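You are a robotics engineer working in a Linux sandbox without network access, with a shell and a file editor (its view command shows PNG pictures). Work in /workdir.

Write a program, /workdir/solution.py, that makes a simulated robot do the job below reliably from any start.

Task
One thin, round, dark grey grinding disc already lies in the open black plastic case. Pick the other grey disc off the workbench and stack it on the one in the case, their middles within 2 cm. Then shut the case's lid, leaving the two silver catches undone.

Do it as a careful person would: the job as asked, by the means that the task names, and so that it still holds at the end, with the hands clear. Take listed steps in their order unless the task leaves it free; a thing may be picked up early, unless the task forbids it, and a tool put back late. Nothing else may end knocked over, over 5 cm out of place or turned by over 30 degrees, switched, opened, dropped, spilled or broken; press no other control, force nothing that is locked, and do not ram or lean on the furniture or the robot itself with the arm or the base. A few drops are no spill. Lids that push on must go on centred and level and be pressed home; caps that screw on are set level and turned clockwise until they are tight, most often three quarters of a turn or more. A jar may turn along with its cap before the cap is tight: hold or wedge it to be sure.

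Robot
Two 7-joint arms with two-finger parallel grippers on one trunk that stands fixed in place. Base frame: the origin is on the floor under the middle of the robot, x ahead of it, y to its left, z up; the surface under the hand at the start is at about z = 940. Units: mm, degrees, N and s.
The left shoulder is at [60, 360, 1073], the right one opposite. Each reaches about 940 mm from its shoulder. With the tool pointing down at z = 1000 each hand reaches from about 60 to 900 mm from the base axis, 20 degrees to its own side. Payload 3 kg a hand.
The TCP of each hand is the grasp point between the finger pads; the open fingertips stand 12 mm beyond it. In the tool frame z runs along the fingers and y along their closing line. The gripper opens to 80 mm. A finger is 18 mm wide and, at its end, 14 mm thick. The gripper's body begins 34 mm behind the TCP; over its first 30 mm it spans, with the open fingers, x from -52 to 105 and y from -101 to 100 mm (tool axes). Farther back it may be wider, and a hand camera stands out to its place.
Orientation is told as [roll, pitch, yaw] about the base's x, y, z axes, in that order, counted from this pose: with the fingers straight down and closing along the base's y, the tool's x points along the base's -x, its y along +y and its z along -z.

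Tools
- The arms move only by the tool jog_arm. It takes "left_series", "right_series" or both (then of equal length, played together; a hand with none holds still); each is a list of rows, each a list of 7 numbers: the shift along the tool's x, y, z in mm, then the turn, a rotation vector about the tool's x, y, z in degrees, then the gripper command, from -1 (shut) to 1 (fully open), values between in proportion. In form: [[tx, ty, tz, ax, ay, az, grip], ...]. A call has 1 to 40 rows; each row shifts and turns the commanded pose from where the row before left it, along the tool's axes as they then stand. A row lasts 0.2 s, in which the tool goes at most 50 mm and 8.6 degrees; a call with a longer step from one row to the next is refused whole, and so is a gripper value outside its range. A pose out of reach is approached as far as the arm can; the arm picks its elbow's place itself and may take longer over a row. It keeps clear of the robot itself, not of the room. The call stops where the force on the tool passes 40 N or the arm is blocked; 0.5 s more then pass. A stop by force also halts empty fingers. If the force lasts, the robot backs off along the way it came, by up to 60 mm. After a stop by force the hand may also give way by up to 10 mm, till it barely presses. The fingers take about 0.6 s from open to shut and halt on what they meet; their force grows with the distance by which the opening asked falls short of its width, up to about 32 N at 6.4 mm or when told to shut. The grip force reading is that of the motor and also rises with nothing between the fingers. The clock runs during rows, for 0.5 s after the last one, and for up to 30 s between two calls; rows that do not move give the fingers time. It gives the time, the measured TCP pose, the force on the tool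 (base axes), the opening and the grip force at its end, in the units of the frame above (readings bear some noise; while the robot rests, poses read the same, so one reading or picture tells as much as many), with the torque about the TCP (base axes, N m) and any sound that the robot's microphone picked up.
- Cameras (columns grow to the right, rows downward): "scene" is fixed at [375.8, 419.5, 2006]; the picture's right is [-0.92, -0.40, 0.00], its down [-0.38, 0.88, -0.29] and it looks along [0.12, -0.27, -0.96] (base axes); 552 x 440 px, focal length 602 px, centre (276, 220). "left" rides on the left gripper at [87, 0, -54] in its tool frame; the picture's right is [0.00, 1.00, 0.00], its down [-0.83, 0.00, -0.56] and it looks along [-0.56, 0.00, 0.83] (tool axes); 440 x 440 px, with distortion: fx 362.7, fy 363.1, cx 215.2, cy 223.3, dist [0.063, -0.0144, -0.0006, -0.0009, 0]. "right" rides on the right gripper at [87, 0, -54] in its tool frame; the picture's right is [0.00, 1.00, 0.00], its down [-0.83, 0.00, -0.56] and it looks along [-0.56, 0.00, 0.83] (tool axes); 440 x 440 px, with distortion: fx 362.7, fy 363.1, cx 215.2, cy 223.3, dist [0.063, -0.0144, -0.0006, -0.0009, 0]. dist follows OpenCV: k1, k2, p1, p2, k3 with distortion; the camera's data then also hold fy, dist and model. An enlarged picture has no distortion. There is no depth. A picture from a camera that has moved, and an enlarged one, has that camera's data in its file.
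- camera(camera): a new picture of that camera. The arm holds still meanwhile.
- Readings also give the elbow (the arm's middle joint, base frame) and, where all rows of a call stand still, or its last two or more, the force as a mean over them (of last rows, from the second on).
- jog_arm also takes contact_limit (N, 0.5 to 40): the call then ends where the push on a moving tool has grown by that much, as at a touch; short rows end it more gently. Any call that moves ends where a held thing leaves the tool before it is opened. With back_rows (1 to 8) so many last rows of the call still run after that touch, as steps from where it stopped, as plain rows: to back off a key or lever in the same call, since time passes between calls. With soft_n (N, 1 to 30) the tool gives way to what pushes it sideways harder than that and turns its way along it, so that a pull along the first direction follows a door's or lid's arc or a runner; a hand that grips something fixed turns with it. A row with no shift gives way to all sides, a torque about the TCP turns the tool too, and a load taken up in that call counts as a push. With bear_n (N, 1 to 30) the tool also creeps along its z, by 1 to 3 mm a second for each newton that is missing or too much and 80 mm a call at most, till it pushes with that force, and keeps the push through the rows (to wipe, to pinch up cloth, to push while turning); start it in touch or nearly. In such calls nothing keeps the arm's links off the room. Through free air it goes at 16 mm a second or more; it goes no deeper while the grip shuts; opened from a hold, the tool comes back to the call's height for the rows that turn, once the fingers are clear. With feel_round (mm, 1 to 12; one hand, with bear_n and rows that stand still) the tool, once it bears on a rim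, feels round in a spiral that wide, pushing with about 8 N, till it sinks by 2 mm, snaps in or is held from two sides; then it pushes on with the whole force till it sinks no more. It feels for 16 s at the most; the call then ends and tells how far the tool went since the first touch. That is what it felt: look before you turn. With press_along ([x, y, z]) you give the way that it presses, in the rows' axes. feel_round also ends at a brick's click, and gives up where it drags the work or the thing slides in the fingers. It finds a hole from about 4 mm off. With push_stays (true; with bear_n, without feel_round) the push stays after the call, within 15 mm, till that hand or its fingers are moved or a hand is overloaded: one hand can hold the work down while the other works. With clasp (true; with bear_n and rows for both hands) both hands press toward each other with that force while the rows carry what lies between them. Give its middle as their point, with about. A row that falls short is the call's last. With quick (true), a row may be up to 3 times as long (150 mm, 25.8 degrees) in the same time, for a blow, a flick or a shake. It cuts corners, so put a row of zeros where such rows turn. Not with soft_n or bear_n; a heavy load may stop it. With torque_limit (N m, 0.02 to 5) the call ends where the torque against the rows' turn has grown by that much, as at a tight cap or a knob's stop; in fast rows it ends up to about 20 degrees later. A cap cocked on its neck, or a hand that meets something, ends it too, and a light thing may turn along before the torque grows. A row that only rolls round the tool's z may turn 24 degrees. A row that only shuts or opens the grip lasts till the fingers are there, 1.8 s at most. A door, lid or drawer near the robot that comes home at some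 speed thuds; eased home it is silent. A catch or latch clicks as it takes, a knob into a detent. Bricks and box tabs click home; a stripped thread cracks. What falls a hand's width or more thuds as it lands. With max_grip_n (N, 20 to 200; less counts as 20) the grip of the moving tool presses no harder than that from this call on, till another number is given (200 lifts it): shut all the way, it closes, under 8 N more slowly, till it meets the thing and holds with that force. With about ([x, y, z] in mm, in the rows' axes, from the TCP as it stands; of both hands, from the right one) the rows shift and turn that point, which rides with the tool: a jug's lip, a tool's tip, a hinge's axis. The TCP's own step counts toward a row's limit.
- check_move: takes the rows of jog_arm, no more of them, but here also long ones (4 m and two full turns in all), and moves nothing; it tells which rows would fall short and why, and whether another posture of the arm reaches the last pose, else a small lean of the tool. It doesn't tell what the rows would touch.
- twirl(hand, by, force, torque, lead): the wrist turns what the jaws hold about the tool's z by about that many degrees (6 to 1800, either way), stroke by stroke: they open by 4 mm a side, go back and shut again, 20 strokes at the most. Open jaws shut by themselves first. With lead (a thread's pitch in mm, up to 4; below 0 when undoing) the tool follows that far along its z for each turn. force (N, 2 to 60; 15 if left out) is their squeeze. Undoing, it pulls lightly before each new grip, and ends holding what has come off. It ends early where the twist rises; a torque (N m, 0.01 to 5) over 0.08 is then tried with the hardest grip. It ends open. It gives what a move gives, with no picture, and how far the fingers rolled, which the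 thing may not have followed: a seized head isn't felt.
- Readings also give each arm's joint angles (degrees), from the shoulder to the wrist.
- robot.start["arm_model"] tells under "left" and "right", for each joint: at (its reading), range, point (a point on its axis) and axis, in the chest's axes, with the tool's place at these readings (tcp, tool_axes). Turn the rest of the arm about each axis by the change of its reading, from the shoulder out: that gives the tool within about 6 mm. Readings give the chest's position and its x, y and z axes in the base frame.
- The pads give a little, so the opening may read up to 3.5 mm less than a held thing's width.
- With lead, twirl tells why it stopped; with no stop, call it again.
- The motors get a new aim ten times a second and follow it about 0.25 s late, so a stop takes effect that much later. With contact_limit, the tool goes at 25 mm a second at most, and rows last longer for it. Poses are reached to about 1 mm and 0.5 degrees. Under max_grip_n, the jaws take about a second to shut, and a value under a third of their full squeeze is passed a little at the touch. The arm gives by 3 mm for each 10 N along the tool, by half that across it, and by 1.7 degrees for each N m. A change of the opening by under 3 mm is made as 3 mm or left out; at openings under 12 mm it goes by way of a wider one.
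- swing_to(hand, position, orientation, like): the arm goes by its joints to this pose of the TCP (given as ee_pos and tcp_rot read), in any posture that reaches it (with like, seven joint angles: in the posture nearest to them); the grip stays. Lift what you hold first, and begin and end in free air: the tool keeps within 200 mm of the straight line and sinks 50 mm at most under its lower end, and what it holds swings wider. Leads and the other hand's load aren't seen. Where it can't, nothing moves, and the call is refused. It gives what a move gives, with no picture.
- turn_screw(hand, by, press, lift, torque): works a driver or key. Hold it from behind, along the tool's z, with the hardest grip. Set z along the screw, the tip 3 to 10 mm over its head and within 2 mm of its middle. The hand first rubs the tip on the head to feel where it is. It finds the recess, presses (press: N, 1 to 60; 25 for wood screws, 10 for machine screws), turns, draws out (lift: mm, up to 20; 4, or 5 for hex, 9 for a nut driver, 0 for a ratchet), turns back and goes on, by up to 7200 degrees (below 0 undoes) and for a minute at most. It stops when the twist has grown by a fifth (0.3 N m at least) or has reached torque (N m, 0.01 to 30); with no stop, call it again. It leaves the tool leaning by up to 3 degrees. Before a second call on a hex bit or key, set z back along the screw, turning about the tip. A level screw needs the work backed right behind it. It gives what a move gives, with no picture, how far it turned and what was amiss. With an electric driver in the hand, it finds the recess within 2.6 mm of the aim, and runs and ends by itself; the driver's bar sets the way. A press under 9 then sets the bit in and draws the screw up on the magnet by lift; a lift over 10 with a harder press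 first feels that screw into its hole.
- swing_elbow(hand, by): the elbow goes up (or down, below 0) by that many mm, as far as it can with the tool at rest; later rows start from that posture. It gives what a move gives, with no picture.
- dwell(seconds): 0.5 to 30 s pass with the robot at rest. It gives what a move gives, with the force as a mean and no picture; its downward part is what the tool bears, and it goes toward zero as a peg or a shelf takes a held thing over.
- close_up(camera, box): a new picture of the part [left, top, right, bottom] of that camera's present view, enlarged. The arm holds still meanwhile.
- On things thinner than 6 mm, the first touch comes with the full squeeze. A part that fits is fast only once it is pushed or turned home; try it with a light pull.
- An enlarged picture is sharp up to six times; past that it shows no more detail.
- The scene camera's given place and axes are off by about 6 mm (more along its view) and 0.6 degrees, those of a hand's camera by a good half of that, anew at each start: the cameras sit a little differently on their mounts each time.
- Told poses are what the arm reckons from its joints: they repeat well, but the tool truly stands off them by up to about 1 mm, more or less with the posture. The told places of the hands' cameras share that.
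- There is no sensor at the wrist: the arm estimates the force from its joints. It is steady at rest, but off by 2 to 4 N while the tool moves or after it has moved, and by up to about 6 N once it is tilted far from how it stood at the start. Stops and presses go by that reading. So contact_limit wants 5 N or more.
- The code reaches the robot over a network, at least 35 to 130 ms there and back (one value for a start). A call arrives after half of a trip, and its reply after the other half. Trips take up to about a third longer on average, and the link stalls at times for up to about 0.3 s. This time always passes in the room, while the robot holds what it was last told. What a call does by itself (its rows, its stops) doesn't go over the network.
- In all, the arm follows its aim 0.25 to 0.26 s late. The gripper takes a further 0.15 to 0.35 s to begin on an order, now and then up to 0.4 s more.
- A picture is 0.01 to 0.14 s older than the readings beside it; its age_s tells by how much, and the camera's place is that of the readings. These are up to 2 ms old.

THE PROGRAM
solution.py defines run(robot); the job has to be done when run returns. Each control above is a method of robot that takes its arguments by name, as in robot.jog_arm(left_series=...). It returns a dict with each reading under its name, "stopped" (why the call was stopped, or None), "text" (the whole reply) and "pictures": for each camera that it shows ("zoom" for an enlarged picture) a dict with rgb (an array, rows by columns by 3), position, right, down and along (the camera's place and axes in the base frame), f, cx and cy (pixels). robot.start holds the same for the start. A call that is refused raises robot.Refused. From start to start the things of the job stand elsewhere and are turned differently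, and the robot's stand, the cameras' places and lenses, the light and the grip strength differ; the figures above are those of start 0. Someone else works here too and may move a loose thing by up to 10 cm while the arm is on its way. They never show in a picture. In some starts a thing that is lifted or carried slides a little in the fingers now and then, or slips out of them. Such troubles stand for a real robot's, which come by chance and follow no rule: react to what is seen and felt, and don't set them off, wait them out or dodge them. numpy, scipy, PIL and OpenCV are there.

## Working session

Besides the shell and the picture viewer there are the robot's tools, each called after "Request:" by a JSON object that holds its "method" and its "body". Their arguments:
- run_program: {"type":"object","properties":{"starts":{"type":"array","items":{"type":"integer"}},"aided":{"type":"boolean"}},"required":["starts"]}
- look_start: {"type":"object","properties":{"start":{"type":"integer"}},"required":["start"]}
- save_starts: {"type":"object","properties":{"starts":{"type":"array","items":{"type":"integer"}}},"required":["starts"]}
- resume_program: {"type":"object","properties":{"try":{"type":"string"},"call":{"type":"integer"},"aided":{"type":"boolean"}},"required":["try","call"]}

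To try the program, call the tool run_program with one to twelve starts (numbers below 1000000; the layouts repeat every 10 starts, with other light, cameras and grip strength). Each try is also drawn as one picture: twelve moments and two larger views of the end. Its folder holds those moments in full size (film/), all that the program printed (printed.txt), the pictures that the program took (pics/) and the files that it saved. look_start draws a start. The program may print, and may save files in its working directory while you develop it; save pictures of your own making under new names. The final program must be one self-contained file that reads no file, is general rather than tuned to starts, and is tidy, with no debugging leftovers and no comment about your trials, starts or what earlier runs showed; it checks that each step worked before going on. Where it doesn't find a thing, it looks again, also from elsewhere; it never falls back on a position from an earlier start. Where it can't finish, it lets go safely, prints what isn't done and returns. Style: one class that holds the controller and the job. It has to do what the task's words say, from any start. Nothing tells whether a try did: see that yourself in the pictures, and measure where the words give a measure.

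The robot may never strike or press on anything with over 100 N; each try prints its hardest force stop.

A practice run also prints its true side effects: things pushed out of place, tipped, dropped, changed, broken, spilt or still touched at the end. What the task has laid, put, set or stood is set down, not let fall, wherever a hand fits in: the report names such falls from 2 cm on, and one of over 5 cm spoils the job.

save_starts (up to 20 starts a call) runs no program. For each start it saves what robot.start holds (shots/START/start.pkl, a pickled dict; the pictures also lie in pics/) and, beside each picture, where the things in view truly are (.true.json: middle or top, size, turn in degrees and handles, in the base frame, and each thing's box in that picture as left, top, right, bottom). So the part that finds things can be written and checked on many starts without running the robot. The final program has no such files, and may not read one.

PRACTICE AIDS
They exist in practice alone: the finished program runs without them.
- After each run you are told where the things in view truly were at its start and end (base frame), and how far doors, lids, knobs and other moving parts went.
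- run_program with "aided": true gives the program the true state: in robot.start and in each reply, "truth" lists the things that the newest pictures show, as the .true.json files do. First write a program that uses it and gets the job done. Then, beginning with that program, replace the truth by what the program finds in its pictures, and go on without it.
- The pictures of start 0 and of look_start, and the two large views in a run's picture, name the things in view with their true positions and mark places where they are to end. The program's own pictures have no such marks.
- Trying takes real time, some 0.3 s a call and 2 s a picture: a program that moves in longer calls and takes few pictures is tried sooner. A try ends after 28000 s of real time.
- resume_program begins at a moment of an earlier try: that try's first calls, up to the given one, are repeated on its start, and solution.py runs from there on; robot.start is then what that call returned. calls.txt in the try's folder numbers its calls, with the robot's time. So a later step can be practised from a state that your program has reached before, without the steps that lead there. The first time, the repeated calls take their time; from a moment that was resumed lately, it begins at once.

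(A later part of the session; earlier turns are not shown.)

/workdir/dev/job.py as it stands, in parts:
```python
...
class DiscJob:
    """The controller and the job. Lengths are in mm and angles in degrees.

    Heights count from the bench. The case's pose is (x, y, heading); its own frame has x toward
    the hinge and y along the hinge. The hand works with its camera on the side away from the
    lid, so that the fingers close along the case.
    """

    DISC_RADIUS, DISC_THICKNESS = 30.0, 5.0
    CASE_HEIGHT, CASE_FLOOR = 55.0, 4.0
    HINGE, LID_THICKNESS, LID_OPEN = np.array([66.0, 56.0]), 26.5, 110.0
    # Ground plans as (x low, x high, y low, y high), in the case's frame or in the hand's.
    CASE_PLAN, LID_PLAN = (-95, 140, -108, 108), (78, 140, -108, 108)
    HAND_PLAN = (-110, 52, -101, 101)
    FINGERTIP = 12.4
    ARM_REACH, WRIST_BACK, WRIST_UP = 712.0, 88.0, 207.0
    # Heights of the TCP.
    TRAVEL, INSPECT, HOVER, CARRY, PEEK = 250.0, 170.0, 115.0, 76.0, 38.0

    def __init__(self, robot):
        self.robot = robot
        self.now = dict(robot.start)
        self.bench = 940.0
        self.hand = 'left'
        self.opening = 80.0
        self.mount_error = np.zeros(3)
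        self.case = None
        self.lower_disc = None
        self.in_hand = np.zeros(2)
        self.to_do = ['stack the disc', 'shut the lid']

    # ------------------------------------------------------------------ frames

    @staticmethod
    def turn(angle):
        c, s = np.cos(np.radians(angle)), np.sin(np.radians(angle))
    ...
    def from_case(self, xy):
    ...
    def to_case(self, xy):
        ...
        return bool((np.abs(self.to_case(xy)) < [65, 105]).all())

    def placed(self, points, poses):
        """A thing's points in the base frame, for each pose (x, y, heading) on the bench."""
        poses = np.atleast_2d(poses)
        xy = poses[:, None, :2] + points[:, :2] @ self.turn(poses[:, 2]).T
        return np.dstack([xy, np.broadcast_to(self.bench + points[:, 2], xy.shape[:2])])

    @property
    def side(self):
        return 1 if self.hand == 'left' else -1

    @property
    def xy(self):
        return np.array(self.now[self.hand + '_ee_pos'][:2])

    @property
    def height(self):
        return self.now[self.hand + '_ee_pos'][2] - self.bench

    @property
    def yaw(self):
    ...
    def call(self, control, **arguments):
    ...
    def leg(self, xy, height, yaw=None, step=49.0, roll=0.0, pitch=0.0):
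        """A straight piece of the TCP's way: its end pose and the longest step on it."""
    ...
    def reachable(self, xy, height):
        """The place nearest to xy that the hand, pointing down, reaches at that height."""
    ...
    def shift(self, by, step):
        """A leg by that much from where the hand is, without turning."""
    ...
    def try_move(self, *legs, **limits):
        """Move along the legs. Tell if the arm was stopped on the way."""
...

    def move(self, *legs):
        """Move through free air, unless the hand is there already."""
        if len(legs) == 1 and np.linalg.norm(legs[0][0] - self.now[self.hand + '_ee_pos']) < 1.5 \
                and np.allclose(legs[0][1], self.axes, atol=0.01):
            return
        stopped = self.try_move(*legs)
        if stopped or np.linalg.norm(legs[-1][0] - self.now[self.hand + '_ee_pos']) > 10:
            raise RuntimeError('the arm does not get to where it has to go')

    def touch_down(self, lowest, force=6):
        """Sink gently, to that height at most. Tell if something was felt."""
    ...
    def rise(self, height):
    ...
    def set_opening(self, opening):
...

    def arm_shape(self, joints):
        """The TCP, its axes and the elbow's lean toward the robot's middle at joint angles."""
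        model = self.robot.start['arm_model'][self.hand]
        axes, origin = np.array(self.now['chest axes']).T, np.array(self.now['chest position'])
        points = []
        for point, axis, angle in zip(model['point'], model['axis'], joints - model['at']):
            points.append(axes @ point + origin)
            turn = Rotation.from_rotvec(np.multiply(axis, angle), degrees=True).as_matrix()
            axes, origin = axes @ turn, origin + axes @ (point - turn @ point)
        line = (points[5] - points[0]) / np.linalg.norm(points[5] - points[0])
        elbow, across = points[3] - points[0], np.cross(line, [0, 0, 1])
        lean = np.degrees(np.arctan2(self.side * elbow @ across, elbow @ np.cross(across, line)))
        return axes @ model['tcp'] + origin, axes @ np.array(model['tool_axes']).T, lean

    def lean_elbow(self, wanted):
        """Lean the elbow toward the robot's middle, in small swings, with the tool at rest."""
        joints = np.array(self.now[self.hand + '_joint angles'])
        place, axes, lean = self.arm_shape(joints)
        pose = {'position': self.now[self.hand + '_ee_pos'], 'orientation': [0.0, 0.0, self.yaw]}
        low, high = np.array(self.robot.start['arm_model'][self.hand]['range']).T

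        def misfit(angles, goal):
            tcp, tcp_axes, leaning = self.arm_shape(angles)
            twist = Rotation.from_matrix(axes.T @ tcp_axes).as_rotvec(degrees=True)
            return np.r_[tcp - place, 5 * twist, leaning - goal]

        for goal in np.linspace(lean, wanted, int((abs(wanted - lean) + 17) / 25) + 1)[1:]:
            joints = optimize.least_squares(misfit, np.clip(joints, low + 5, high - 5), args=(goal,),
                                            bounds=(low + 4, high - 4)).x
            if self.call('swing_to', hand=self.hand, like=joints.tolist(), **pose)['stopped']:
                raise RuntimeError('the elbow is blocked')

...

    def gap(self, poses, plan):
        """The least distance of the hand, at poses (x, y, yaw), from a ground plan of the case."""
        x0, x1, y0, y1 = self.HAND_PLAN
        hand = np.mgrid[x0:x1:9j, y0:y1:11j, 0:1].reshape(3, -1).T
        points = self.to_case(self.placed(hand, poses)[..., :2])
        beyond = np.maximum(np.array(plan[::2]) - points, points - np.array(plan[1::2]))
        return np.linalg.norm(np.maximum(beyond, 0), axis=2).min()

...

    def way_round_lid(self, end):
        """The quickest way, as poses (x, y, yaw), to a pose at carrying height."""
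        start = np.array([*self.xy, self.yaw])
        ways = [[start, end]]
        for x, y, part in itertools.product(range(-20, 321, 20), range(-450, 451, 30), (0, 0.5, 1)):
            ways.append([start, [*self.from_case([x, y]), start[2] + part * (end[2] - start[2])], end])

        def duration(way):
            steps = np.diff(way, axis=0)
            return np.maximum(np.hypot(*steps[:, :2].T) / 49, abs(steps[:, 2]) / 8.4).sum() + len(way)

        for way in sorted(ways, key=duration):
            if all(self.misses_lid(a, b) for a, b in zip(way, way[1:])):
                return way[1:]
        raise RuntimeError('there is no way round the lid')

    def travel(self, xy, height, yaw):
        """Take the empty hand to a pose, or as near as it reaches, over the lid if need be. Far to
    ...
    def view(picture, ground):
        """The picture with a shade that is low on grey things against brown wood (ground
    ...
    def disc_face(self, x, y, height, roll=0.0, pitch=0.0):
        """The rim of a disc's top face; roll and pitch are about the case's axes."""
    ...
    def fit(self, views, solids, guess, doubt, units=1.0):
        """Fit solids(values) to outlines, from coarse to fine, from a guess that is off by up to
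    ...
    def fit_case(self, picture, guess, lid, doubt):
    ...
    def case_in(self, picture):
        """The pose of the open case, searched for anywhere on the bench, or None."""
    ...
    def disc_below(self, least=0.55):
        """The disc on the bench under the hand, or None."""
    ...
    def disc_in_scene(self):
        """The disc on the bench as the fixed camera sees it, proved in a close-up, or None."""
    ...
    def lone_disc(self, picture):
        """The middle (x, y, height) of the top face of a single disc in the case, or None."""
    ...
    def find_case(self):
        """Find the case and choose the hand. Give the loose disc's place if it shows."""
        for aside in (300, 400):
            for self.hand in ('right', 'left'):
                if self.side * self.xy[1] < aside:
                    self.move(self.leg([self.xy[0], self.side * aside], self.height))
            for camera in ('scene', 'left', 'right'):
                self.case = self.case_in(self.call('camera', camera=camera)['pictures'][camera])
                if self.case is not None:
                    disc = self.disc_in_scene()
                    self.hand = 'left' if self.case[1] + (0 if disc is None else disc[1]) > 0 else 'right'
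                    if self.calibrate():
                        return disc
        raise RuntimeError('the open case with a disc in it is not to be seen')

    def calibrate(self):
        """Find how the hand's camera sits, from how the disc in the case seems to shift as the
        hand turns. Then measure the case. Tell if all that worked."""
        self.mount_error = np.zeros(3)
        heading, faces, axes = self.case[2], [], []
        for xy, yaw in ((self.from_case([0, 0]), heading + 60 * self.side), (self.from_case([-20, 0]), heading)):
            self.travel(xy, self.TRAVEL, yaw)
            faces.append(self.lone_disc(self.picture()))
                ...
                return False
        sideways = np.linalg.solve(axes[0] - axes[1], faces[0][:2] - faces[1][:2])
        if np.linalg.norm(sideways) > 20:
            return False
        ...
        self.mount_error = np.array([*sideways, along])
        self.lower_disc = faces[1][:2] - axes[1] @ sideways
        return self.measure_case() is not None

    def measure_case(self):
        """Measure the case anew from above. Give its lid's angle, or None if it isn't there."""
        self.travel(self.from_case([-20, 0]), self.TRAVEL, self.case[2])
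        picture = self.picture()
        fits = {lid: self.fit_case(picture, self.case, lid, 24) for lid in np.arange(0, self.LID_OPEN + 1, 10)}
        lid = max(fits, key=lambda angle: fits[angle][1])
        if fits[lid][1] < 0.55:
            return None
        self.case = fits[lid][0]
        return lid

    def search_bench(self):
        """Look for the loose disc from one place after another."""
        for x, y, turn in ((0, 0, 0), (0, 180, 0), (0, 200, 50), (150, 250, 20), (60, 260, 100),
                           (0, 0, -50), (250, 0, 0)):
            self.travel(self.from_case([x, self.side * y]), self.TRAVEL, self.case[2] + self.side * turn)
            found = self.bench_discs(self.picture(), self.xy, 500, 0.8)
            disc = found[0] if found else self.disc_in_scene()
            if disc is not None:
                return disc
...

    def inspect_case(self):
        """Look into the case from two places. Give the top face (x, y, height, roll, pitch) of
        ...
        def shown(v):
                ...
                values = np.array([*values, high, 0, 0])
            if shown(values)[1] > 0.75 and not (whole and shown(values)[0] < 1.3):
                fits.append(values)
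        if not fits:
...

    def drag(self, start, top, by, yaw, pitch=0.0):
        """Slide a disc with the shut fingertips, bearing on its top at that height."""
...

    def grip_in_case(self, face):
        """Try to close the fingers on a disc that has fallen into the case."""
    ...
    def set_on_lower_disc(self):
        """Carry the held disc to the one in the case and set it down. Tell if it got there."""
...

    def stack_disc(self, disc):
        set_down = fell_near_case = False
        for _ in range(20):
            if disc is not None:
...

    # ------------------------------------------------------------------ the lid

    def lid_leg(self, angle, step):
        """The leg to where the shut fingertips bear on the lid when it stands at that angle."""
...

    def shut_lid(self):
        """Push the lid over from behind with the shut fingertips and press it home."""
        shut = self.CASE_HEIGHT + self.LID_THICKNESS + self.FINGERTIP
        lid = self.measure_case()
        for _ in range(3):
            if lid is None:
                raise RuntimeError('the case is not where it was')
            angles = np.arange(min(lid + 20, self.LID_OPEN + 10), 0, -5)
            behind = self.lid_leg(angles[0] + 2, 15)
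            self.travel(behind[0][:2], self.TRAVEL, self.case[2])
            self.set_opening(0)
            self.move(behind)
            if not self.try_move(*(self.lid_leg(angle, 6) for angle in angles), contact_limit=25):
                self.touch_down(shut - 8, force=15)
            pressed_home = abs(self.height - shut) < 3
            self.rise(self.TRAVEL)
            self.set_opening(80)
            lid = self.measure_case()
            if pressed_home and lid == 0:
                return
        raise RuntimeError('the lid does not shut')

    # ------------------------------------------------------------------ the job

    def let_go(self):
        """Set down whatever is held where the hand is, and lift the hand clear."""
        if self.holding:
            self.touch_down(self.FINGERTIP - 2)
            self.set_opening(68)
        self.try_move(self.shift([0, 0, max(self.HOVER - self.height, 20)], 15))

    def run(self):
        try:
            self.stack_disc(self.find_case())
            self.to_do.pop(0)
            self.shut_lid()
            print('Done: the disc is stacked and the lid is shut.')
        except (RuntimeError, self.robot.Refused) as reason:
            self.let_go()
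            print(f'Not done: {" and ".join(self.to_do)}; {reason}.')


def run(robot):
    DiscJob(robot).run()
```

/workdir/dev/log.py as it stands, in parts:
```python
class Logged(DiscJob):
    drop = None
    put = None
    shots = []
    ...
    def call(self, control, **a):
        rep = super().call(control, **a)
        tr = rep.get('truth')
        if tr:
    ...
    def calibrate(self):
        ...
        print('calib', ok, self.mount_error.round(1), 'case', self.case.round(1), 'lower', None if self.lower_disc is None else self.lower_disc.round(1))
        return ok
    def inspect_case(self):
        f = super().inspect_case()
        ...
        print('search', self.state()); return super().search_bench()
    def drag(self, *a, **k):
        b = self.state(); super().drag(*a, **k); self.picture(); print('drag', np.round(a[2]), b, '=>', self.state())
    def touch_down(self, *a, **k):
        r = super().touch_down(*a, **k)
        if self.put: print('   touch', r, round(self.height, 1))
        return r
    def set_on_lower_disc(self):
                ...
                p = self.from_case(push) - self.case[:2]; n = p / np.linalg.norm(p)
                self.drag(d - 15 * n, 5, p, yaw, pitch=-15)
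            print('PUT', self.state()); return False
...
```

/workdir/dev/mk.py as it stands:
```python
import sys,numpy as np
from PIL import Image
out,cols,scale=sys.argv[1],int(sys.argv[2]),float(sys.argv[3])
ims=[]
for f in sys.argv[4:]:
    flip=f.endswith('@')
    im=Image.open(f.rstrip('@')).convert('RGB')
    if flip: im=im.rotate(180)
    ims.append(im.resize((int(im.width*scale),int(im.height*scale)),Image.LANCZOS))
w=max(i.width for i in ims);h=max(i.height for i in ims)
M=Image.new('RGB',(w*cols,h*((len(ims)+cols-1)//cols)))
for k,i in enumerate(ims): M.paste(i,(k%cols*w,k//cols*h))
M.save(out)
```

```bash
cd /workdir && python - <<'E'
s=open('dev/job.py').read()
def rep(a,b):
    global s
    assert s.count(a)==1,(a,s.count(a))
    s=s.replace(a,b)
def between(a,b,new):
    global s
    i=s.index(a); k=s.index(b,i)
    s=s[:i]+new+s[k:]
rep("""    CASE_PLAN, LID_PLAN = (-95, 140, -108, 108), (78, 140, -108, 108)
""","""    CASE_PLAN, LID_PLAN, LID_TOP_PLAN = (-95, 140, -108, 108), (78, 140, -108, 108), (105, 130, -95, 95)
""")
rep("""        self.lower_disc = None
        self.in_hand = np.zeros(2)
        self.to_do = ['stack the disc', 'shut the lid']
""","""        self.lower_disc = np.zeros(2)
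        self.loose_disc = None
        self.in_hand = np.zeros(2)
        self.carried = False
""")
between("    def arm_shape(self","    def lean_elbow(",'''    def arm_shape(self, joints):
        """The TCP, its axes, the elbow's lean toward the robot's middle and the two flanks of the
        wrist, at joint angles."""
        model = self.robot.start['arm_model'][self.hand]
        axes, origin = np.array(self.now['chest axes']).T, np.array(self.now['chest position'])
        points, pivots = [], []
        for point, axis, angle in zip(model['point'], model['axis'], joints - model['at']):
            points.append(axes @ point + origin)
            pivots.append(axes @ axis)
            turn = Rotation.from_rotvec(np.multiply(axis, angle), degrees=True).as_matrix()
            axes, origin = axes @ turn, origin + axes @ (point - turn @ point)
        line = (points[5] - points[0]) / np.linalg.norm(points[5] - points[0])
        elbow, across = points[3] - points[0], np.cross(line, [0, 0, 1])
        lean = np.degrees(np.arctan2(self.side * elbow @ across, elbow @ np.cross(across, line)))
        flanks = points[5] + np.outer([-80, 80], pivots[5])
        return axes @ model['tcp'] + origin, axes @ np.array(model['tool_axes']).T, lean, flanks

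''')
rep("""        joints = np.array(self.now[self.hand + '_joint angles'])
        place, axes, lean = self.arm_shape(joints)
""","""        joints = self.joints
        place, axes, lean, _ = self.arm_shape(joints)
""")
rep("tcp, tcp_axes, leaning = self.arm_shape(angles)","tcp, tcp_axes, leaning, _ = self.arm_shape(angles)")
rep('''    @property
    def holding(self):''','''    @property
    def joints(self):
        return np.array(self.now[self.hand + '_joint angles'])

    @property
    def holding(self):''')
between("    def gap(self","    def way_round_lid(",'''    def gap(self, points, plan):
        """The least distance of points from a ground plan of the case."""
        points = self.to_case(points[..., :2])
        beyond = np.maximum(np.array(plan[::2]) - points, points - np.array(plan[1::2]))
        return np.linalg.norm(np.maximum(beyond, 0), axis=-1).min()

    def hand_points(self, poses):
        """The hand's ground plan at poses (x, y, yaw)."""
        x0, x1, y0, y1 = self.HAND_PLAN
        return self.placed(np.mgrid[x0:x1:9j, y0:y1:11j, 0:1].reshape(3, -1).T, poses)

    def misses_lid(self, start, end):
        return self.gap(self.hand_points(np.linspace(start, end, 20)), self.LID_PLAN) > 10

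    def wrist_over_lid(self):
        return self.gap(self.arm_shape(self.joints)[3], self.LID_TOP_PLAN) < 35

    def grasp_yaw(self, xy):
        """The best yaw at which the hand fits down beside the case, or None."""
        for turn in sorted(range(-120, 121, 5), key=lambda turn: abs(turn - self.grasp_turn)):
            if self.gap(self.hand_points([*xy, self.case[2] + turn]), self.CASE_PLAN) > 12:
                return self.case[2] + turn
        return None

''')
rep("        self.carried = False\n","        self.grasp_turn = 0\n        self.carried = False\n")
rep('''        """Find the case and choose the hand. Give the loose disc's place if it shows."""''','''        """Find the case, and the loose disc if it shows, and choose the hand."""''')
rep('''                    disc = self.disc_in_scene()
                    self.hand = 'left' if self.case[1] + (0 if disc is None else disc[1]) > 0 else 'right'
                    if self.calibrate():
                        return disc
''','''                    disc = self.loose_disc = self.disc_in_scene()
                    self.hand = 'left' if self.case[1] + (0 if disc is None else disc[1]) > 0 else 'right'
                    if self.calibrate():
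                        return
''')
rep('''        self.lower_disc = faces[1][:2] - axes[1] @ sideways
        return self.measure_case() is not None
''','''        lid = self.measure_case()
        self.lower_disc = faces[1][:2] - axes[1] @ sideways
        return lid is not None
''')
between("    def measure_case(self):","    def search_bench(",'''    def measure_case(self):
        """Measure the case anew from above, searching for it if it has been moved. Give its lid's
        angle, or None if it isn't seen."""
        lower_disc = self.to_case(self.lower_disc)
        for _ in range(2):
            self.travel(self.from_case([-20, 0]), self.TRAVEL, self.case[2])
            picture = self.picture()
            fits = {lid: self.fit_case(picture, self.case, lid, 24) for lid in range(0, self.LID_OPEN + 1, 10)}
            lid = max(fits, key=lambda angle: fits[angle][1])
            seen = fits[lid][1] > 0.55
            pose = fits[lid][0] if seen else self.case_in(picture)
            if pose is not None:
                self.case = pose
                self.lower_disc = self.from_case(lower_disc)
            if seen:
                return lid
        return None

''')
rep("26.5, 110.0","26.5, 110")
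between("    def drag(self","    def grip_in_case(",'''    def drag(self, start, top, by, yaw, **tilt):
        """Slide a disc with the shut fingertips, bearing on its top at that height."""
        self.travel(start, self.HOVER, yaw)
        self.set_opening(0)
        self.move(self.leg(self.xy, self.HOVER, yaw, **tilt),
                  self.leg(start, top + self.FINGERTIP + 10, yaw, 10, **tilt))
        if self.touch_down(top + self.FINGERTIP - 6):
            self.try_move(self.shift([*by, 0], 6), bear_n=6)
        self.rise(self.HOVER)
        self.set_opening(80)

    def drag_into_room(self, disc, far):
        """Slide the disc on the bench well into reach and away from the case's end, with the
        wrist leaning off the lid. Give its new place, or None."""
        x, y = self.to_case(disc)
        away = np.sign(y)
        if abs(y) < 125:
            raise RuntimeError('the hand has no room at the loose disc')
        by = self.reachable(self.from_case([x, away * max(abs(y) + 20, 270)]), self.INSPECT) - disc
        start = disc + 12 * by / np.linalg.norm(by)
        if far:
            self.drag(start, self.DISC_THICKNESS, by, self.case[2], roll=-12 * away, pitch=-10)
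        else:
            self.drag(start, self.DISC_THICKNESS, by, self.case[2] - 90 * away, pitch=-15)
        disc = self.disc_below()
        self.measure_case()
        return disc

    def grip_on_bench(self, disc):
        """Try to close the fingers on the disc, looking again on the way down, since it may be
        moved. Give its place as last seen, or None."""
        yaw = self.grasp_yaw(disc)
        self.travel(disc, self.HOVER, self.case[2] - 90 * np.sign(self.to_case(disc)[1]) if yaw is None else yaw)
        seen = self.disc_below()
        if seen is None or np.linalg.norm(seen - disc) > 5:
            return seen
        far = np.linalg.norm(seen - self.reachable(seen, self.CARRY)) > 1
        if far or yaw is None or self.wrist_over_lid():
            return self.drag_into_room(seen, far)
        self.move(self.leg(seen, self.PEEK, yaw, step=12))
        disc = self.disc_below()
        if disc is not None and np.linalg.norm(seen - disc) < 5:
            if not self.try_move(self.leg(disc, self.FINGERTIP + 9, yaw, step=4), contact_limit=10):
                self.touch_down(self.FINGERTIP - 6)
            if self.height < self.FINGERTIP + 2.5:
                self.set_opening(0)
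            disc = self.disc_below() if self.holding else None
            if disc is not None:
                self.in_hand = (disc - self.xy) @ self.turn(self.yaw)
                if abs(self.in_hand[0]) < 7:
                    return disc
            self.set_opening(80)
            self.grasp_turn = (self.grasp_turn + 90) % 180 - 45
        self.rise(self.HOVER)
        return self.disc_below()

''')
rep("(self.grasp_turn + 90) % 180 - 45","{0: -45, -45: 45, 45: 0}[self.grasp_turn]")
between("    def stack_disc(self","    # ------------------------------------------------------------------ the lid",'''    def stack_disc(self):
        """Fetch the disc from wherever it lies, till it is seen to be set down on the other."""
        set_down = False
        for _ in range(20):
            if self.holding:
                self.carried = True
                set_down = self.set_on_lower_disc()
                self.loose_disc = None if set_down else self.disc_below()
            elif self.loose_disc is not None:
                self.loose_disc = self.grip_on_bench(self.loose_disc)
            else:
                face = self.inspect_case() if self.carried else None
                if face is None:
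                    self.loose_disc = self.search_bench()
                elif set_down and np.linalg.norm(face[:2] - self.lower_disc) < 12:
                    return
                else:
                    self.grip_in_case(face)
        raise RuntimeError('the disc does not get onto the other one')

''')
between("    def shut_lid(self):","def run(robot):",'''    def shut_lid(self):
        """Push the lid over from behind with the shut fingertips and press it home."""
        shut = self.CASE_HEIGHT + self.LID_THICKNESS + self.FINGERTIP
        lid = self.measure_case()
        if lid is None:
            raise RuntimeError('the case is not to be seen')
        angles = np.arange(min(lid + 20, self.LID_OPEN + 10), 0, -5)
        behind = self.lid_leg(angles[0] + 2, 15)
        self.travel(behind[0][:2], self.TRAVEL, self.case[2])
        self.set_opening(0)
        self.move(behind)
        if not self.try_move(*(self.lid_leg(angle, 6) for angle in angles), contact_limit=25):
            self.touch_down(shut - 8, force=15)
        pressed_home = abs(self.height - shut) < 3
        self.rise(self.TRAVEL)
        self.set_opening(80)
        if not (pressed_home and self.measure_case() == 0):
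            raise RuntimeError('the lid does not shut')

    # ------------------------------------------------------------------ the job

    def back_off(self):
        """Lift the hand clear, and open it unless it holds the disc."""
        self.try_move(self.shift([0, 0, max(self.HOVER - self.height, 20)], 15))
        if not self.holding:
            self.set_opening(80)

    def let_go(self):
        """Set down whatever is held where the hand is, and back off."""
        if self.holding:
            self.touch_down(self.FINGERTIP - 2)
            self.set_opening(68)
        self.back_off()

    def persist(self, step):
        """Do a step. After a mishap back off, look at things anew and begin it again."""
        for _ in range(2):
            try:
                return step()
            except RuntimeError as mishap:
                print(f'Trying again: {mishap}.')
                self.back_off()
                self.measure_case()
                self.loose_disc = None
        return step()

    def run(self):
        to_do = 'stack the disc and shut the lid'
        try:
            self.find_case()
            self.persist(self.stack_disc)
            to_do = 'shut the lid'
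            self.persist(self.shut_lid)
            print('Done: the disc is stacked and the lid is shut.')
        except (RuntimeError, self.robot.Refused) as reason:
            self.let_go()
            print(f'Not done: {to_do}; {reason}.')


''')
open('dev/job.py','w').write(s)
l=open('dev/log.py').read()
l=l.replace("self.drag(d - 15 * n, 5, p, yaw, pitch=-15)","self.drag(d - 12 * n, 5, p, yaw, **(dict(pitch=-15) if turn else dict(pitch=-10, roll=-12)))")
l=l.replace("        if self.put: print('   touch', r, round(self.height, 1))\n","")
open('dev/log.py','w').write(l)
E
cat dev/job.py dev/log.py | sed 's/    put = None/    put = [(230, 260, 0, (85, -20)), (40, 260, 0, (0, 0)), (40, 200, -90, (0, -62)), (150, 260, -90, (0, -75)), (230, 270, 0, (50, -105)), (120,260,-90,(0,-122))]/; s/for _ in range(20):/for _ in range(50):/' > solution.py
```

```text
(no output)
```

Request:
{"method": "run_program", "body": {"starts": [127,131], "aided": true}}

```text
start 127: the program ran to its end; ended at 1980 s after 1064 calls; force stops 0; side effects: none; picture: runs/017_start127/film.png
truly, at the start (base frame, mm): grinding disc middle [803.0, 317.0, 942.0], turned 131.0 degrees; grinding disc middle [545.0, 95.0, 946.0], turned 180.0 degrees; bit case lid middle [649.0, 117.0, 1054.0], turned to 110.0 degrees (shut 0.0, open 110.0); left catch of the bit case middle [494.0, 248.0, 970.0], turned to 70.0 degrees (shut 0.0, open 70.0); grinding point middle [559.0, 194.0, 951.0], turned -10.0 degrees; brown paper middle [462.0, -80.0, 941.0], its own corners [[496.0, 23.0, 940.0], [411.0, 16.0, 940.0], [428.0, -184.0, 940.0], [513.0, -176.0, 940.0]], 100% lying open; rag middle [621.0, -297.0, 954.0], its own corners [[630.0, -276.0, 941.0], [538.0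, -247.0, 941.0], [627.0, -405.0, 941.0], [750.0, -310.0, 941.0]], 27% lying open; grinding point middle [554.0, 165.0, 951.0], turned -10.0 degrees; bit case middle [550.0, 135.0, 967.0], turned -100.0 degrees; right catch of the bit case middle [458.0, 48.0, 970.0], turned to 70.0 degrees (shut 0.0, open 70.0)
truly, at the end (base frame, mm): grinding disc middle [694.0, 252.0, 942.0], turned -102.0 degrees; grinding disc middle [552.0, 126.0, 946.0], turned 179.0 degrees; bit case lid middle [649.0, 114.0, 1054.0], turned to 110.0 degrees (shut 0.0, open 110.0); grinding point middle [558.0, 190.0, 951.0], turned -10.0 degrees; grinding point middle [553.0, 161.0, 951.0], turned -9.0 degrees; bit case middle [550.0, 131.0, 967.0], turned -100.0 degrees; left catch of the bit case middle [493.0, 244.0, 970.0], turned to 70.0 degrees (shut 0.0, open 70.0); right catch of the bit case middle [459.0, 43.0, 970.0], turned to 70.0 degrees (shut 0.0, open 70.0); rag middle [621.0, -297.0, 954.0], its own corners [[630.0, -276.0, 941.0], [538.0, -247.0, 941.0], [627.0, -405.0, 941.0], [750.0, -310.0, 941.0]], 27% lying open; radio volume knob middle [1041.0, 98.0, 996.0], turned to 0.0 degrees (shut 0.0, open 270.0); radio tuning knob middle [1041.0, 51.0, 996.0], turned to 0.0 degrees (shut 0.0, open 270.0); radio middle [1092.0, 150.0, 1036.0], turned -90.0 degrees; squeeze bottle middle [725.0, -570.0, 1060.0], turned 180.0 degrees; brown paper middle [462.0, -80.0, 941.0], its own corners [[496.0, 23.0, 940.0], [411.0, 16.0, 940.0], [428.0, -184.0, 940.0], [513.0, -176.0, 940.0]], 100% lying open
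truly, parts that move: bit case lid turns from 0 (shut) to 110 (open) degrees: 110 at the start, 110 to 110 on the way, 110 at the end; left catch of the bit case turns from 0 (shut) to 70 (open) degrees: 70 at the start, 70 to 70 on the way, 70 at the end; right catch of the bit case turns from 0 (shut) to 70 (open) degrees: 70 at the start, 70 to 70 on the way, 70 at the end; radio volume knob turns from 0 (shut) to 270 (open) degrees: 0 at the start, 0 to 0 on the way, 0 at the end; radio tuning knob turns from 0 (shut) to 270 (open) degrees: 0 at the start, 0 to 0 on the way, 0 at the end
,11 t0 y0)
incase False 114.9 80.0
insp [  2.1 -26.3  14.    0.    0. ] low [  3.9 -27.8] d(120,142,2 t0) d(2,-29,6 t0) p(-2,28,11 t0 y1) p(-3,57,11 t0 y0)
incase False 114.8 80.0
Trying again: the disc does not get onto the other one.
insp [  1.5 -23.   14.    0.    0. ] low [  3.3 -24.8] d(120,145,2 t0) d(2,-26,6 t0) p(-3,31,11 t0 y1) p(-3,61,11 t0 y0)
incase False 115.2 80.0
insp [  1.8 -23.5  14.    0.    0. ] low [  3.6 -24.9] d(120,145,2 t0) d(2,-26,6 t0) p(-3,31,11 t0 y1) p(-3,61,11 t0 y0)
incase False 115.1 79.6
insp [  1.7 -23.   14.    0.    0. ] low [  3.5 -24.6] d(120,145,2 t0) d(2,-26,6 t0) p(-3,31,11 t0 y1) p(-3,61,11 t0 y0)
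incase False 115.1 80.0
insp [  1.8 -23.3  14.    0.    0. ] low [  3.6 -24.7] d(120,145,2 t0) d(2,-26,6 t0) p(-3,31,11 t0 y1) p(-3,61,11 t0 y0)
incase False 114.6 79.6
insp [  2.  -23.7  14.    0.    0. ] low [  3.8 -25.1] d(120,145,2 t0) d(2,-26,6 t0) p(-3,31,11 t0 y1) p(-3,61,11 t0 y0)
incase False 114.3 80.0
insp [  1.9 -23.5  14.    0.    0. ] low [  3.7 -25. ] d(120,145,2 t0) d(2,-26,6 t0) p(-3,31,11 t0 y1) p(-3,61,11 t0 y0)
incase False 115.0 80.0
insp [  1.8 -23.   14.    0.    0. ] low [  3.6 -24.7] d(120,145,2 t0) d(2,-26,6 t0) p(-3,31,11 t0 y1) p(-3,61,11 t0 y0)
incase False 114.3 79.6
insp [  1.9 -23.4  14.    0.    0. ] low [  3.7 -24.8] d(120,145,2 t0) d(2,-26,6 t0) p(-3,31,11 t0 y1) p(-3,61,11 t0 y0)
incase False 114.7 79.6
insp [  1.9 -23.4  14.    0.    0. ] low [  3.7 -25.1] d(120,145,2 t0) d(2,-26,6 t0) p(-3,31,11 t0 y1) p(-3,61,11 t0 y0)
incase False 115.5 79.6
insp [  1.8 -23.4  14.    0.    0. ] low [  3.6 -24.8] d(120,145,2 t0) d(2,-26,6 t0) p(-3,31,11 t0 y1) p(-3,61,11 t0 y0)
incase False 115.6 80.0
insp [  1.6 -23.5  14.    0.    0. ] low [  3.4 -25. ] d(120,145,2 t0) d(2,-26,6 t0) p(-3,31,11 t0 y1) p(-3,61,11 t0 y0)
incase False 114.7 79.6
insp [  1.7 -23.3  14.    0.    0. ] low [  3.6 -24.8] d(120,145,2 t0) d(2,-26,6 t0) p(-3,31,11 t0 y1) p(-3,61,11 t0 y0)
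incase False 114.7 80.0
insp [ 2.7 -4.6 14.   0.   0. ] low [ 4.5 -3.8] d(120,145,2 t0) d(2,-4,6 t0) p(-3,31,11 t0 y1) p(-3,61,11 t0 y0)
incase False 115.2 80.0
insp [ 2.1 -2.1 14.   0.   0. ] low [ 3.9 -3.2] d(120,145,2 t0) d(2,-4,6 t0) p(-3,31,11 t0 y1) p(-3,61,11 t0 y0)
incase False 115.2 80.0
insp None low [ 3.9 -3.2] d(120,145,2 t0) d(2,-4,6 t0) p(-3,30,11 t0 y1) p(-3,61,11 t0 y0)
search d(120,145,2 t0) d(2,-4,6 t0) p(-3,30,11 t0 y1) p(-3,61,11 t0 y0)
Not done: stack the disc and shut the lid; the arm does not get to where it has to go.

start 131: the program ran to its end; ended at 21 s after 19 calls; force stops 0; side effects: none; picture: runs/017_start131/film.png
truly, at the start (base frame, mm): grinding disc middle [598.0, 312.0, 942.0], turned 115.0 degrees; grinding disc middle [445.0, 95.0, 946.0], turned 180.0 degrees; bit case lid middle [549.0, 117.0, 1054.0], turned to 110.0 degrees (shut 0.0, open 110.0); left catch of the bit case middle [394.0, 248.0, 970.0], turned to 70.0 degrees (shut 0.0, open 70.0); right catch of the bit case middle [358.0, 48.0, 970.0], turned to 70.0 degrees (shut 0.0, open 70.0); brown paper middle [362.0, -80.0, 941.0], its own corners [[396.0, 23.0, 940.0], [311.0, 16.0, 940.0], [328.0, -183.0, 940.0], [413.0, -176.0, 940.0]], 100% lying open; bit case middle [450.0, 135.0, 967.0], turned -100.0 degrees; grinding point middle [459.0, 194.0, 951.0], turned -10.0 degrees; grinding point middle [454.0, 165.0, 951.0], turned -10.0 degrees; rag middle [521.0, -297.0, 954.0], its own corners [[530.0, -276.0, 941.0], [438.0, -247.0, 941.0], [527.0, -405.0, 941.0], [650.0, -310.0, 941.0]], 27% lying open
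truly, at the end (base frame, mm): grinding disc middle [598.0, 312.0, 942.0], turned 115.0 degrees; grinding disc middle [445.0, 95.0, 946.0], turned 180.0 degrees; bit case lid middle [549.0, 117.0, 1054.0], turned to 110.0 degrees (shut 0.0, open 110.0); bit case middle [450.0, 135.0, 967.0], turned -100.0 degrees; grinding point middle [454.0, 165.0, 951.0], turned -10.0 degrees; grinding point middle [459.0, 194.0, 951.0], turned -10.0 degrees; left catch of the bit case middle [394.0, 248.0, 970.0], turned to 70.0 degrees (shut 0.0, open 70.0); right catch of the bit case middle [358.0, 48.0, 970.0], turned to 70.0 degrees (shut 0.0, open 70.0); squeeze bottle middle [625.0, -570.0, 1060.0], turned 180.0 degrees; rag middle [521.0, -297.0, 954.0], its own corners [[530.0, -276.0, 941.0], [438.0, -247.0, 941.0], [527.0, -405.0, 941.0], [650.0, -310.0, 941.0]], 27% lying open; brown paper middle [362.0, -80.0, 941.0], its own corners [[396.0, 23.0, 940.0], [311.0, 16.0, 940.0], [328.0, -183.0, 940.0], [413.0, -176.0, 940.0]], 100% lying open; steel rod middle [540.0, -665.0, 945.0], turned -158.0 degrees
truly, parts that move: bit case lid turns from 0 (shut) to 110 (open) degrees: 110 at the start, 110 to 110 on the way, 110 at the end; left catch of the bit case turns from 0 (shut) to 70 (open) degrees: 70 at the start, 70 to 70 on the way, 70 at the end; right catch of the bit case turns from 0 (shut) to 70 (open) degrees: 70 at the start, 70 to 70 on the way, 70 at the end
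calib False [0. 0. 0.] case [453.8 143.1  -9.4] lower [0. 0.]
calib False [0. 0. 0.] case [453.8 143.1  -9.4] lower [0. 0.]
Not done: stack the disc and shut the lid; the open case with a disc in it is not to be seen.
```

```bash
cd /workdir && head -50 runs/017_start127/printed.txt | cut -c1-190; ls runs/017_start131/pics | grep png; python dev/mk.py v.png 3 1.0 $(ls runs/017_start131/pics/*_left.png | tail -n +2 | head -6)
```

```text
calib True [ 2.3 -3.1  7.7] case [551.2 134.3 -10.2] lower [546.   95.2]
bench [213. 221.] -> [218. 224.] 
bench [218. 224.] -> [170. 206.] 
drag [12. 64.] d(1,-40,6 t0) d(167,207,2 t0) p(-3,31,11 t0 y0) p(-3,60,11 t0 y0) => d(1,-40,6 t0) d(165,262,2 t0) p(-3,31,11 t0 y0) p(-3,60,11 t0 y0)
bench [169. 207.] -> [166. 261.] 
bench [166. 261.] -> [165. 266.] HELD [-0.7  1.3] yaw -10
drag [ 80. -35.] d(1,-39,6 t0) d(228,261,2 t0) p(-3,31,11 t0 y0) p(-3,60,11 t0 y0) => d(1,-39,6 t0) d(302,240,2 t0) p(-3,31,11 t0 y0) p(-3,60,11 t0 y0)
PUT d(1,-39,6 t0) d(302,240,2 t0) p(-3,31,11 t0 y0) p(-3,60,11 t0 y0)
drag [-74.  30.] d(1,-39,6 t0) d(302,240,2 t0) p(-3,31,11 t0 y0) p(-3,60,11 t0 y0) => d(1,-39,6 t0) d(225,255,2 t0) p(-3,31,11 t0 y0) p(-3,60,11 t0 y0)
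bench [302. 240.] -> [226. 255.] 
bench [226. 255.] -> [227. 257.] HELD [-0.   1.4] yaw -10
PUT d(2,-40,6 t0) d(38,261,2 t0) p(-2,31,11 t0 y0) p(-2,60,11 t0 y0)
bench [ 40. 261.] -> [ 40. 263.] HELD [-0.1  1.7] yaw -10
drag [-11. -61.] d(2,-40,6 t0) d(40,202,2 t0) p(-2,31,11 t0 y0) p(-2,60,11 t0 y0) => d(2,-40,6 t0) d(41,141,2 t0) p(-2,31,11 t0 y0) p(-2,60,11 t0 y0)
PUT d(2,-40,6 t0) d(41,141,2 t0) p(-2,31,11 t0 y0) p(-2,60,11 t0 y0)
drag [ 24. 129.] d(2,-40,6 t0) d(41,141,2 t0) p(-2,31,11 t0 y0) p(-2,60,11 t0 y0) => d(2,-40,6 t0) d(41,271,2 t0) p(-2,31,11 t0 y0) p(-2,60,11 t0 y0)
bench [ 43. 138.] -> [ 43. 269.] 
bench [ 43. 269.] -> [ 43. 273.] HELD [0.2 1.5] yaw -10
drag [-13. -74.] d(151,263,2 t0) d(2,-40,6 t0) p(-2,30,11 t0 y0) p(-2,60,11 t0 y0) => d(150,191,2 t0) d(2,-40,6 t0) p(-2,30,11 t0 y0) p(-2,60,11 t0 y0)
PUT d(150,191,2 t0) d(2,-40,6 t0) p(-2,30,11 t0 y0) p(-2,60,11 t0 y0)
drag [14. 79.] d(150,191,2 t0) d(2,-40,6 t0) p(-2,30,11 t0 y0) p(-2,60,11 t0 y0) => d(150,268,2 t0) d(2,-40,6 t0) p(-2,30,11 t0 y0) p(-2,60,11 t0 y0)
bench [151. 190.] -> [151. 268.] 
bench [151. 268.] -> [151. 272.] HELD [-0.6  1.6] yaw -10
drag [  30. -112.] d(2,-40,6 t0) d(227,270,2 t0) p(-2,30,11 t0 y0) p(-3,60,11 t0 y0) => d(2,-40,6 t0) d(275,165,2 t0) p(-2,30,11 t0 y0) p(-3,60,11 t0 y0)
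PUT d(2,-40,6 t0) d(275,165,2 t0) p(-2,30,11 t0 y0) p(-3,60,11 t0 y0)
drag [-36. 104.] d(2,-40,6 t0) d(275,165,2 t0) p(-2,30,11 t0 y0) p(-3,60,11 t0 y0) => d(2,-40,6 t0) d(223,260,2 t0) p(-2,30,11 t0 y0) p(-3,60,11 t0 y0)
bench [277. 166.] -> [224. 261.] 
bench [224. 261.] -> [224. 262.] 
bench [224. 262.] -> [228. 264.] HELD [0.5 2.8] yaw -55
drag [ -22. -120.] d(121,262,2 t0) d(2,-40,6 t0) p(-2,30,11 t0 y0) p(-2,60,11 t0 y0) => d(120,141,2 t0) d(2,-40,6 t0) p(-2,30,11 t0 y0) p(-2,60,11 t0 y0)
PUT d(120,141,2 t0) d(2,-40,6 t0) p(-2,30,11 t0 y0) p(-2,60,11 t0 y0)
Trying again: the arm does not get to where it has to go.
insp [  1.3 -36.6  14.    0.    0. ] low [  3.1 -38.5] d(120,142,2 t0) d(2,-40,6 t0) p(-2,31,11 t0 y0) p(-2,60,11 t0 y0)
incase False 114.8 80.0
insp [  1.3 -36.7  14.    0.    0. ] low [  3.  -38.5] d(120,142,2 t0) d(2,-40,6 t0) p(-2,31,11 t0 y0) p(-2,60,11 t0 y0)
incase False 114.9 80.0
insp [  1.5 -36.5  14.    0.    0. ] low [  3.3 -38.4] d(120,142,2 t0) d(2,-40,6 t0) p(-2,31,11 t0 y0) p(-2,60,11 t0 y0)
incase False 115.5 80.0
insp [  1.4 -36.3  14.    0.    0. ] low [  3.2 -38.4] d(120,142,2 t0) d(2,-40,6 t0) p(-2,31,11 t0 y0) p(-2,60,11 t0 y0)
incase False 114.8 80.0
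insp [  1.3 -36.1  14.    0.    0. ] low [  3.1 -38.2] d(120,142,2 t0) d(2,-40,6 t0) p(-2,31,11 t0 y0) p(-2,60,11 t0 y0)
incase False 114.6 80.0
insp [  1.5 -36.6  14.    0.    0. ] low [  3.2 -38.5] d(120,142,2 t0) d(2,-40,6 t0) p(-2,31,11 t0 y0) p(-2,60,11 t0 y0)
incase False 114.8 80.0
insp [  1.4 -36.8  14.    0.    0. ] low [  3.2 -38.5] d(120,142,2 t0) d(2,-40,6 t0) p(-2,31,11 t0 y0) p(-2,60,11 t0 y0)
incase False 114.6 80.0
insp [  1.3 -36.5  14.    0.    0. ] low [  3.1 -38.4] d(120,142,2 t0) d(2,-40,6 t0) p(-2,31,11 t0 y0) p(-2,60,11 t0 y0)
incase False 114.7 79.6
insp [  1.3 -36.3  14.    0.    0. ] low [  3.1 -38.3] d(120,142,2 t0) d(2,-40,6 t0) p(-2,31,11 t0 y0) p(-2,60,11 t0 y0)
incase False 114.9 80.0
000_left.png
000_right.png
000_scene.png
002_scene.png
003_scene.png
004_zoom.png
006_left.png
007_left.png
008_right.png
012_scene.png
013_scene.png
014_zoom.png
017_left.png
018_left.png
019_right.png
```

View /workdir/v.png

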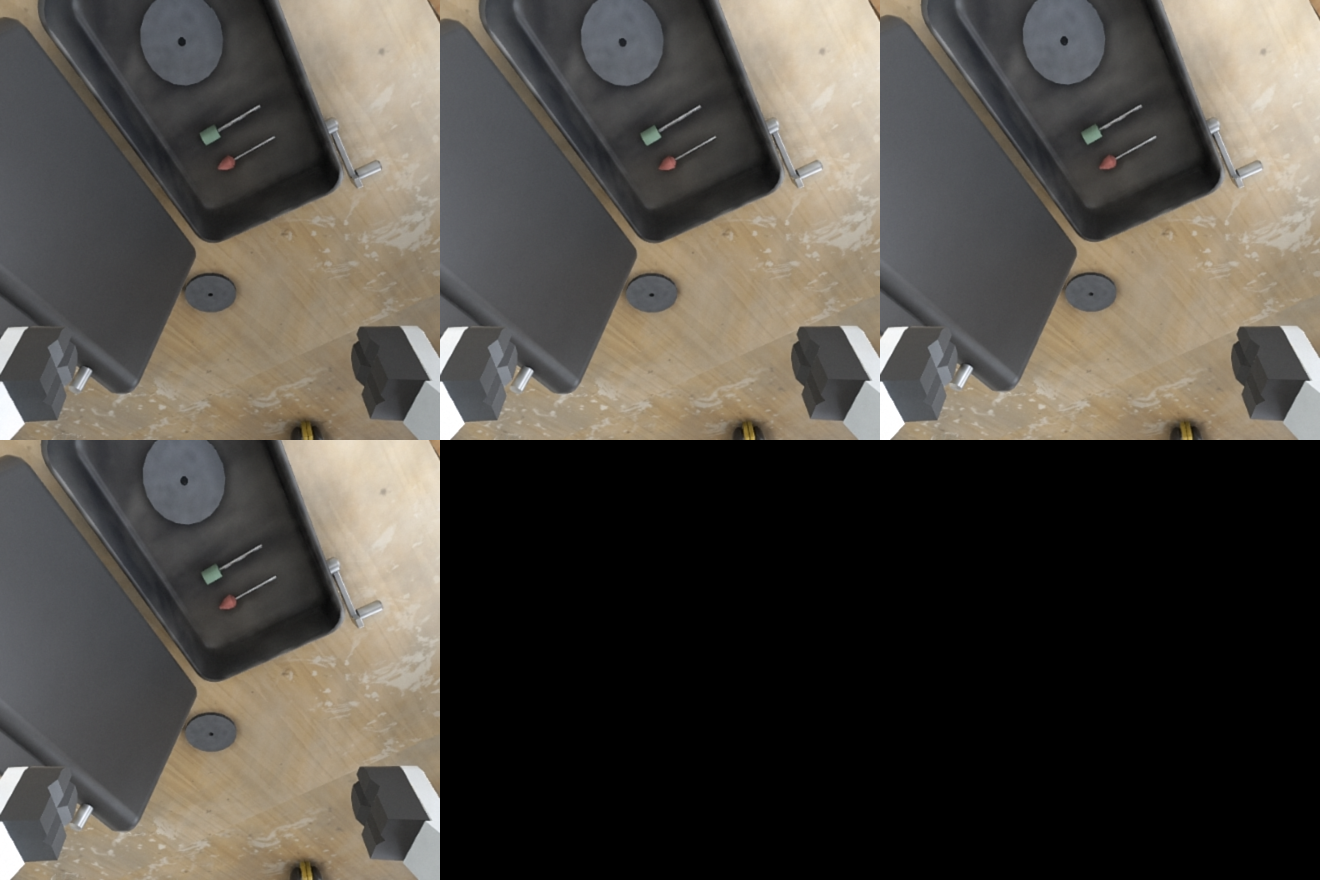

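```bash
cd /workdir && cat > dev/t9.py <<'E'
import sys,pickle,numpy as np,cv2,glob
sys.path.insert(0,'dev')
from job import DiscJob
np.set_printoptions(suppress=True,precision=1,linewidth=200)
class R: start={}
for run in sorted(glob.glob('runs/01[347]*')):
    S=pickle.load(open(f'{run}/shots.pkl','rb'))
    I=[s for s in S if s['cam']=='left' and abs(s['pic']['position'][2]-940-54-170)<3][:4]
    for a,b in zip(I[::2],I[1::2]):
        j=DiscJob(R()); j.case=a['case']
        views=[j.view({**s['pic'],'position':np.array(s['pic']['position'])-s['axes']@s['err']},'case') for s in (a,b)]
        face,share=j.fit(views,lambda v:[j.disc_face(*v)],[*a['lower'],9],4)
        print(run[5:],face[2].round(1),round(share,2),[t['centre'] for t in a['truth'] if t['name']=='grinding disc'])
E
python dev/t9.py
```

```text
013_start100 13.1 1.0 [[494.0, 96.0, 951.0], [495.0, 95.0, 946.0]]
014_start120 14.7 1.0 [[494.0, 95.0, 951.0], [495.0, 95.0, 946.0]]
014_start121 13.1 1.0 [[444.0, 96.0, 951.0], [445.0, 95.0, 946.0]]
014_start122 13.0 1.0 [[545.0, 145.0, 951.0], [545.0, 145.0, 946.0]]
014_start123 13.5 1.0 [[496.0, 44.0, 951.0], [495.0, 45.0, 946.0]]
014_start124 13.4 1.0 [[443.0, 95.0, 951.0], [445.0, 95.0, 946.0]]
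014_start125 13.9 1.0 [[446.0, 144.0, 951.0], [445.0, 145.0, 946.0]]
014_start126 12.2 1.0 [[496.0, 95.0, 951.0], [495.0, 95.0, 946.0]]
014_start128 13.0 1.0 [[449.0, 94.0, 951.0], [445.0, 95.0, 946.0]]
014_start129 13.2 1.0 [[443.0, 143.0, 951.0], [445.0, 145.0, 946.0]]
017_start127 6.3 1.0 [[694.0, 252.0, 942.0], [545.0, 95.0, 946.0]]
017_start127 6.9 1.0 [[694.0, 252.0, 942.0], [545.0, 95.0, 946.0]]
```

```bash
cd /workdir && cat > dev/ed.py <<'E'
class Ed:
    def __init__(s,p): s.p=p; s.s=open(p).read()
    def rep(s,a,b):
        assert s.s.count(a)==1,(a,s.s.count(a)); s.s=s.s.replace(a,b)
    def between(s,a,b,new):
        i=s.s.index(a); k=s.s.index(b,i); s.s=s.s[:i]+new+s.s[k:]
    def save(s): open(s.p,'w').write(s.s)
E
python - <<'E'
import sys; sys.path.insert(0,'dev')
from ed import Ed
e=Ed('dev/job.py')
e.between("        self.mount_error = np.zeros(3)\n        heading, faces","        sideways =",'''        self.mount_error = np.zeros(3)
        place, faces, axes = self.from_case([-20, 0]), [], []
        for yaw in (self.case[2], self.case[2] + 60 * self.side):
            self.travel(place, self.INSPECT, yaw)
            faces.append(self.lone_disc(self.picture()))
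            if faces[-1] is None:
                return False
            axes.append(self.axes[:2, :2])
            place = faces[0][:2] + self.turn(60 * self.side) @ (self.xy - faces[0][:2])
''')
e.rep("hand turns. Then measure the case.","hand turns about it. Then measure the case.")
e.rep("self.lower_disc = faces[1][:2] - axes[1] @ sideways","self.lower_disc = faces[0][:2] - axes[0] @ sideways")
e.rep('''            if shown(values)[1] > 0.75 and not (whole and shown(values)[0] < 1.3):
''','''            apart = np.linalg.norm(values[:2] - values[2:4]) > 1.5 * self.DISC_RADIUS
            if shown(values)[1] > 0.75 and (apart or not whole):
''')
e.save()
l=Ed('dev/log.py')
l.rep("    def drag(self, *a, **k):",'''    def move(self, *legs):
        try: super().move(*legs)
        except RuntimeError:
            print('SHORT goal', self.to_case(legs[-1][0][:2]).round(), round(legs[-1][0][2] - 940), 'at', self.to_case(self.xy).round(), round(self.height), np.round(self.now[self.hand + '_tcp_rot']), self.joints.round(), self.now['text'][:300].replace('\\n', ' ')); raise
    def set_opening(self, o):
        if o == 80 and self.height < 60: print('  open at', round(self.height, 1), self.now[self.hand + '_gripper_width'], self.in_hand.round(1))
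        super().set_opening(o)
    def drag(self, *a, **k):''')
l.rep("        return ok\n","""        if ok and self.put is not None:
            ps = []
            for y in (-45, 45):
                self.travel(self.from_case([0, y]), self.INSPECT, self.case[2]); ps.append(self.view(self.picture(), 'case'))
            print('single', self.fit(ps, lambda v: [self.disc_face(*v)], [*self.lower_disc, 9], 4)[0].round(1))
        return ok
""")
l.rep("        rep = super().call(control, **a)\n","        self.n = getattr(self, 'n', 0) + 1\n        if self.n > self.most: raise SystemExit('too many calls')\n        rep = super().call(control, **a)\n")
l.rep("    put = None\n","    put = None\n    most = 200\n")
l.save()
E
cat dev/job.py dev/log.py | sed 's/    put = None/    put = [(120,260,-90,(0,-122))]/; s/most = 200/most = 130/' > solution.py
```

```text
(no output)
```

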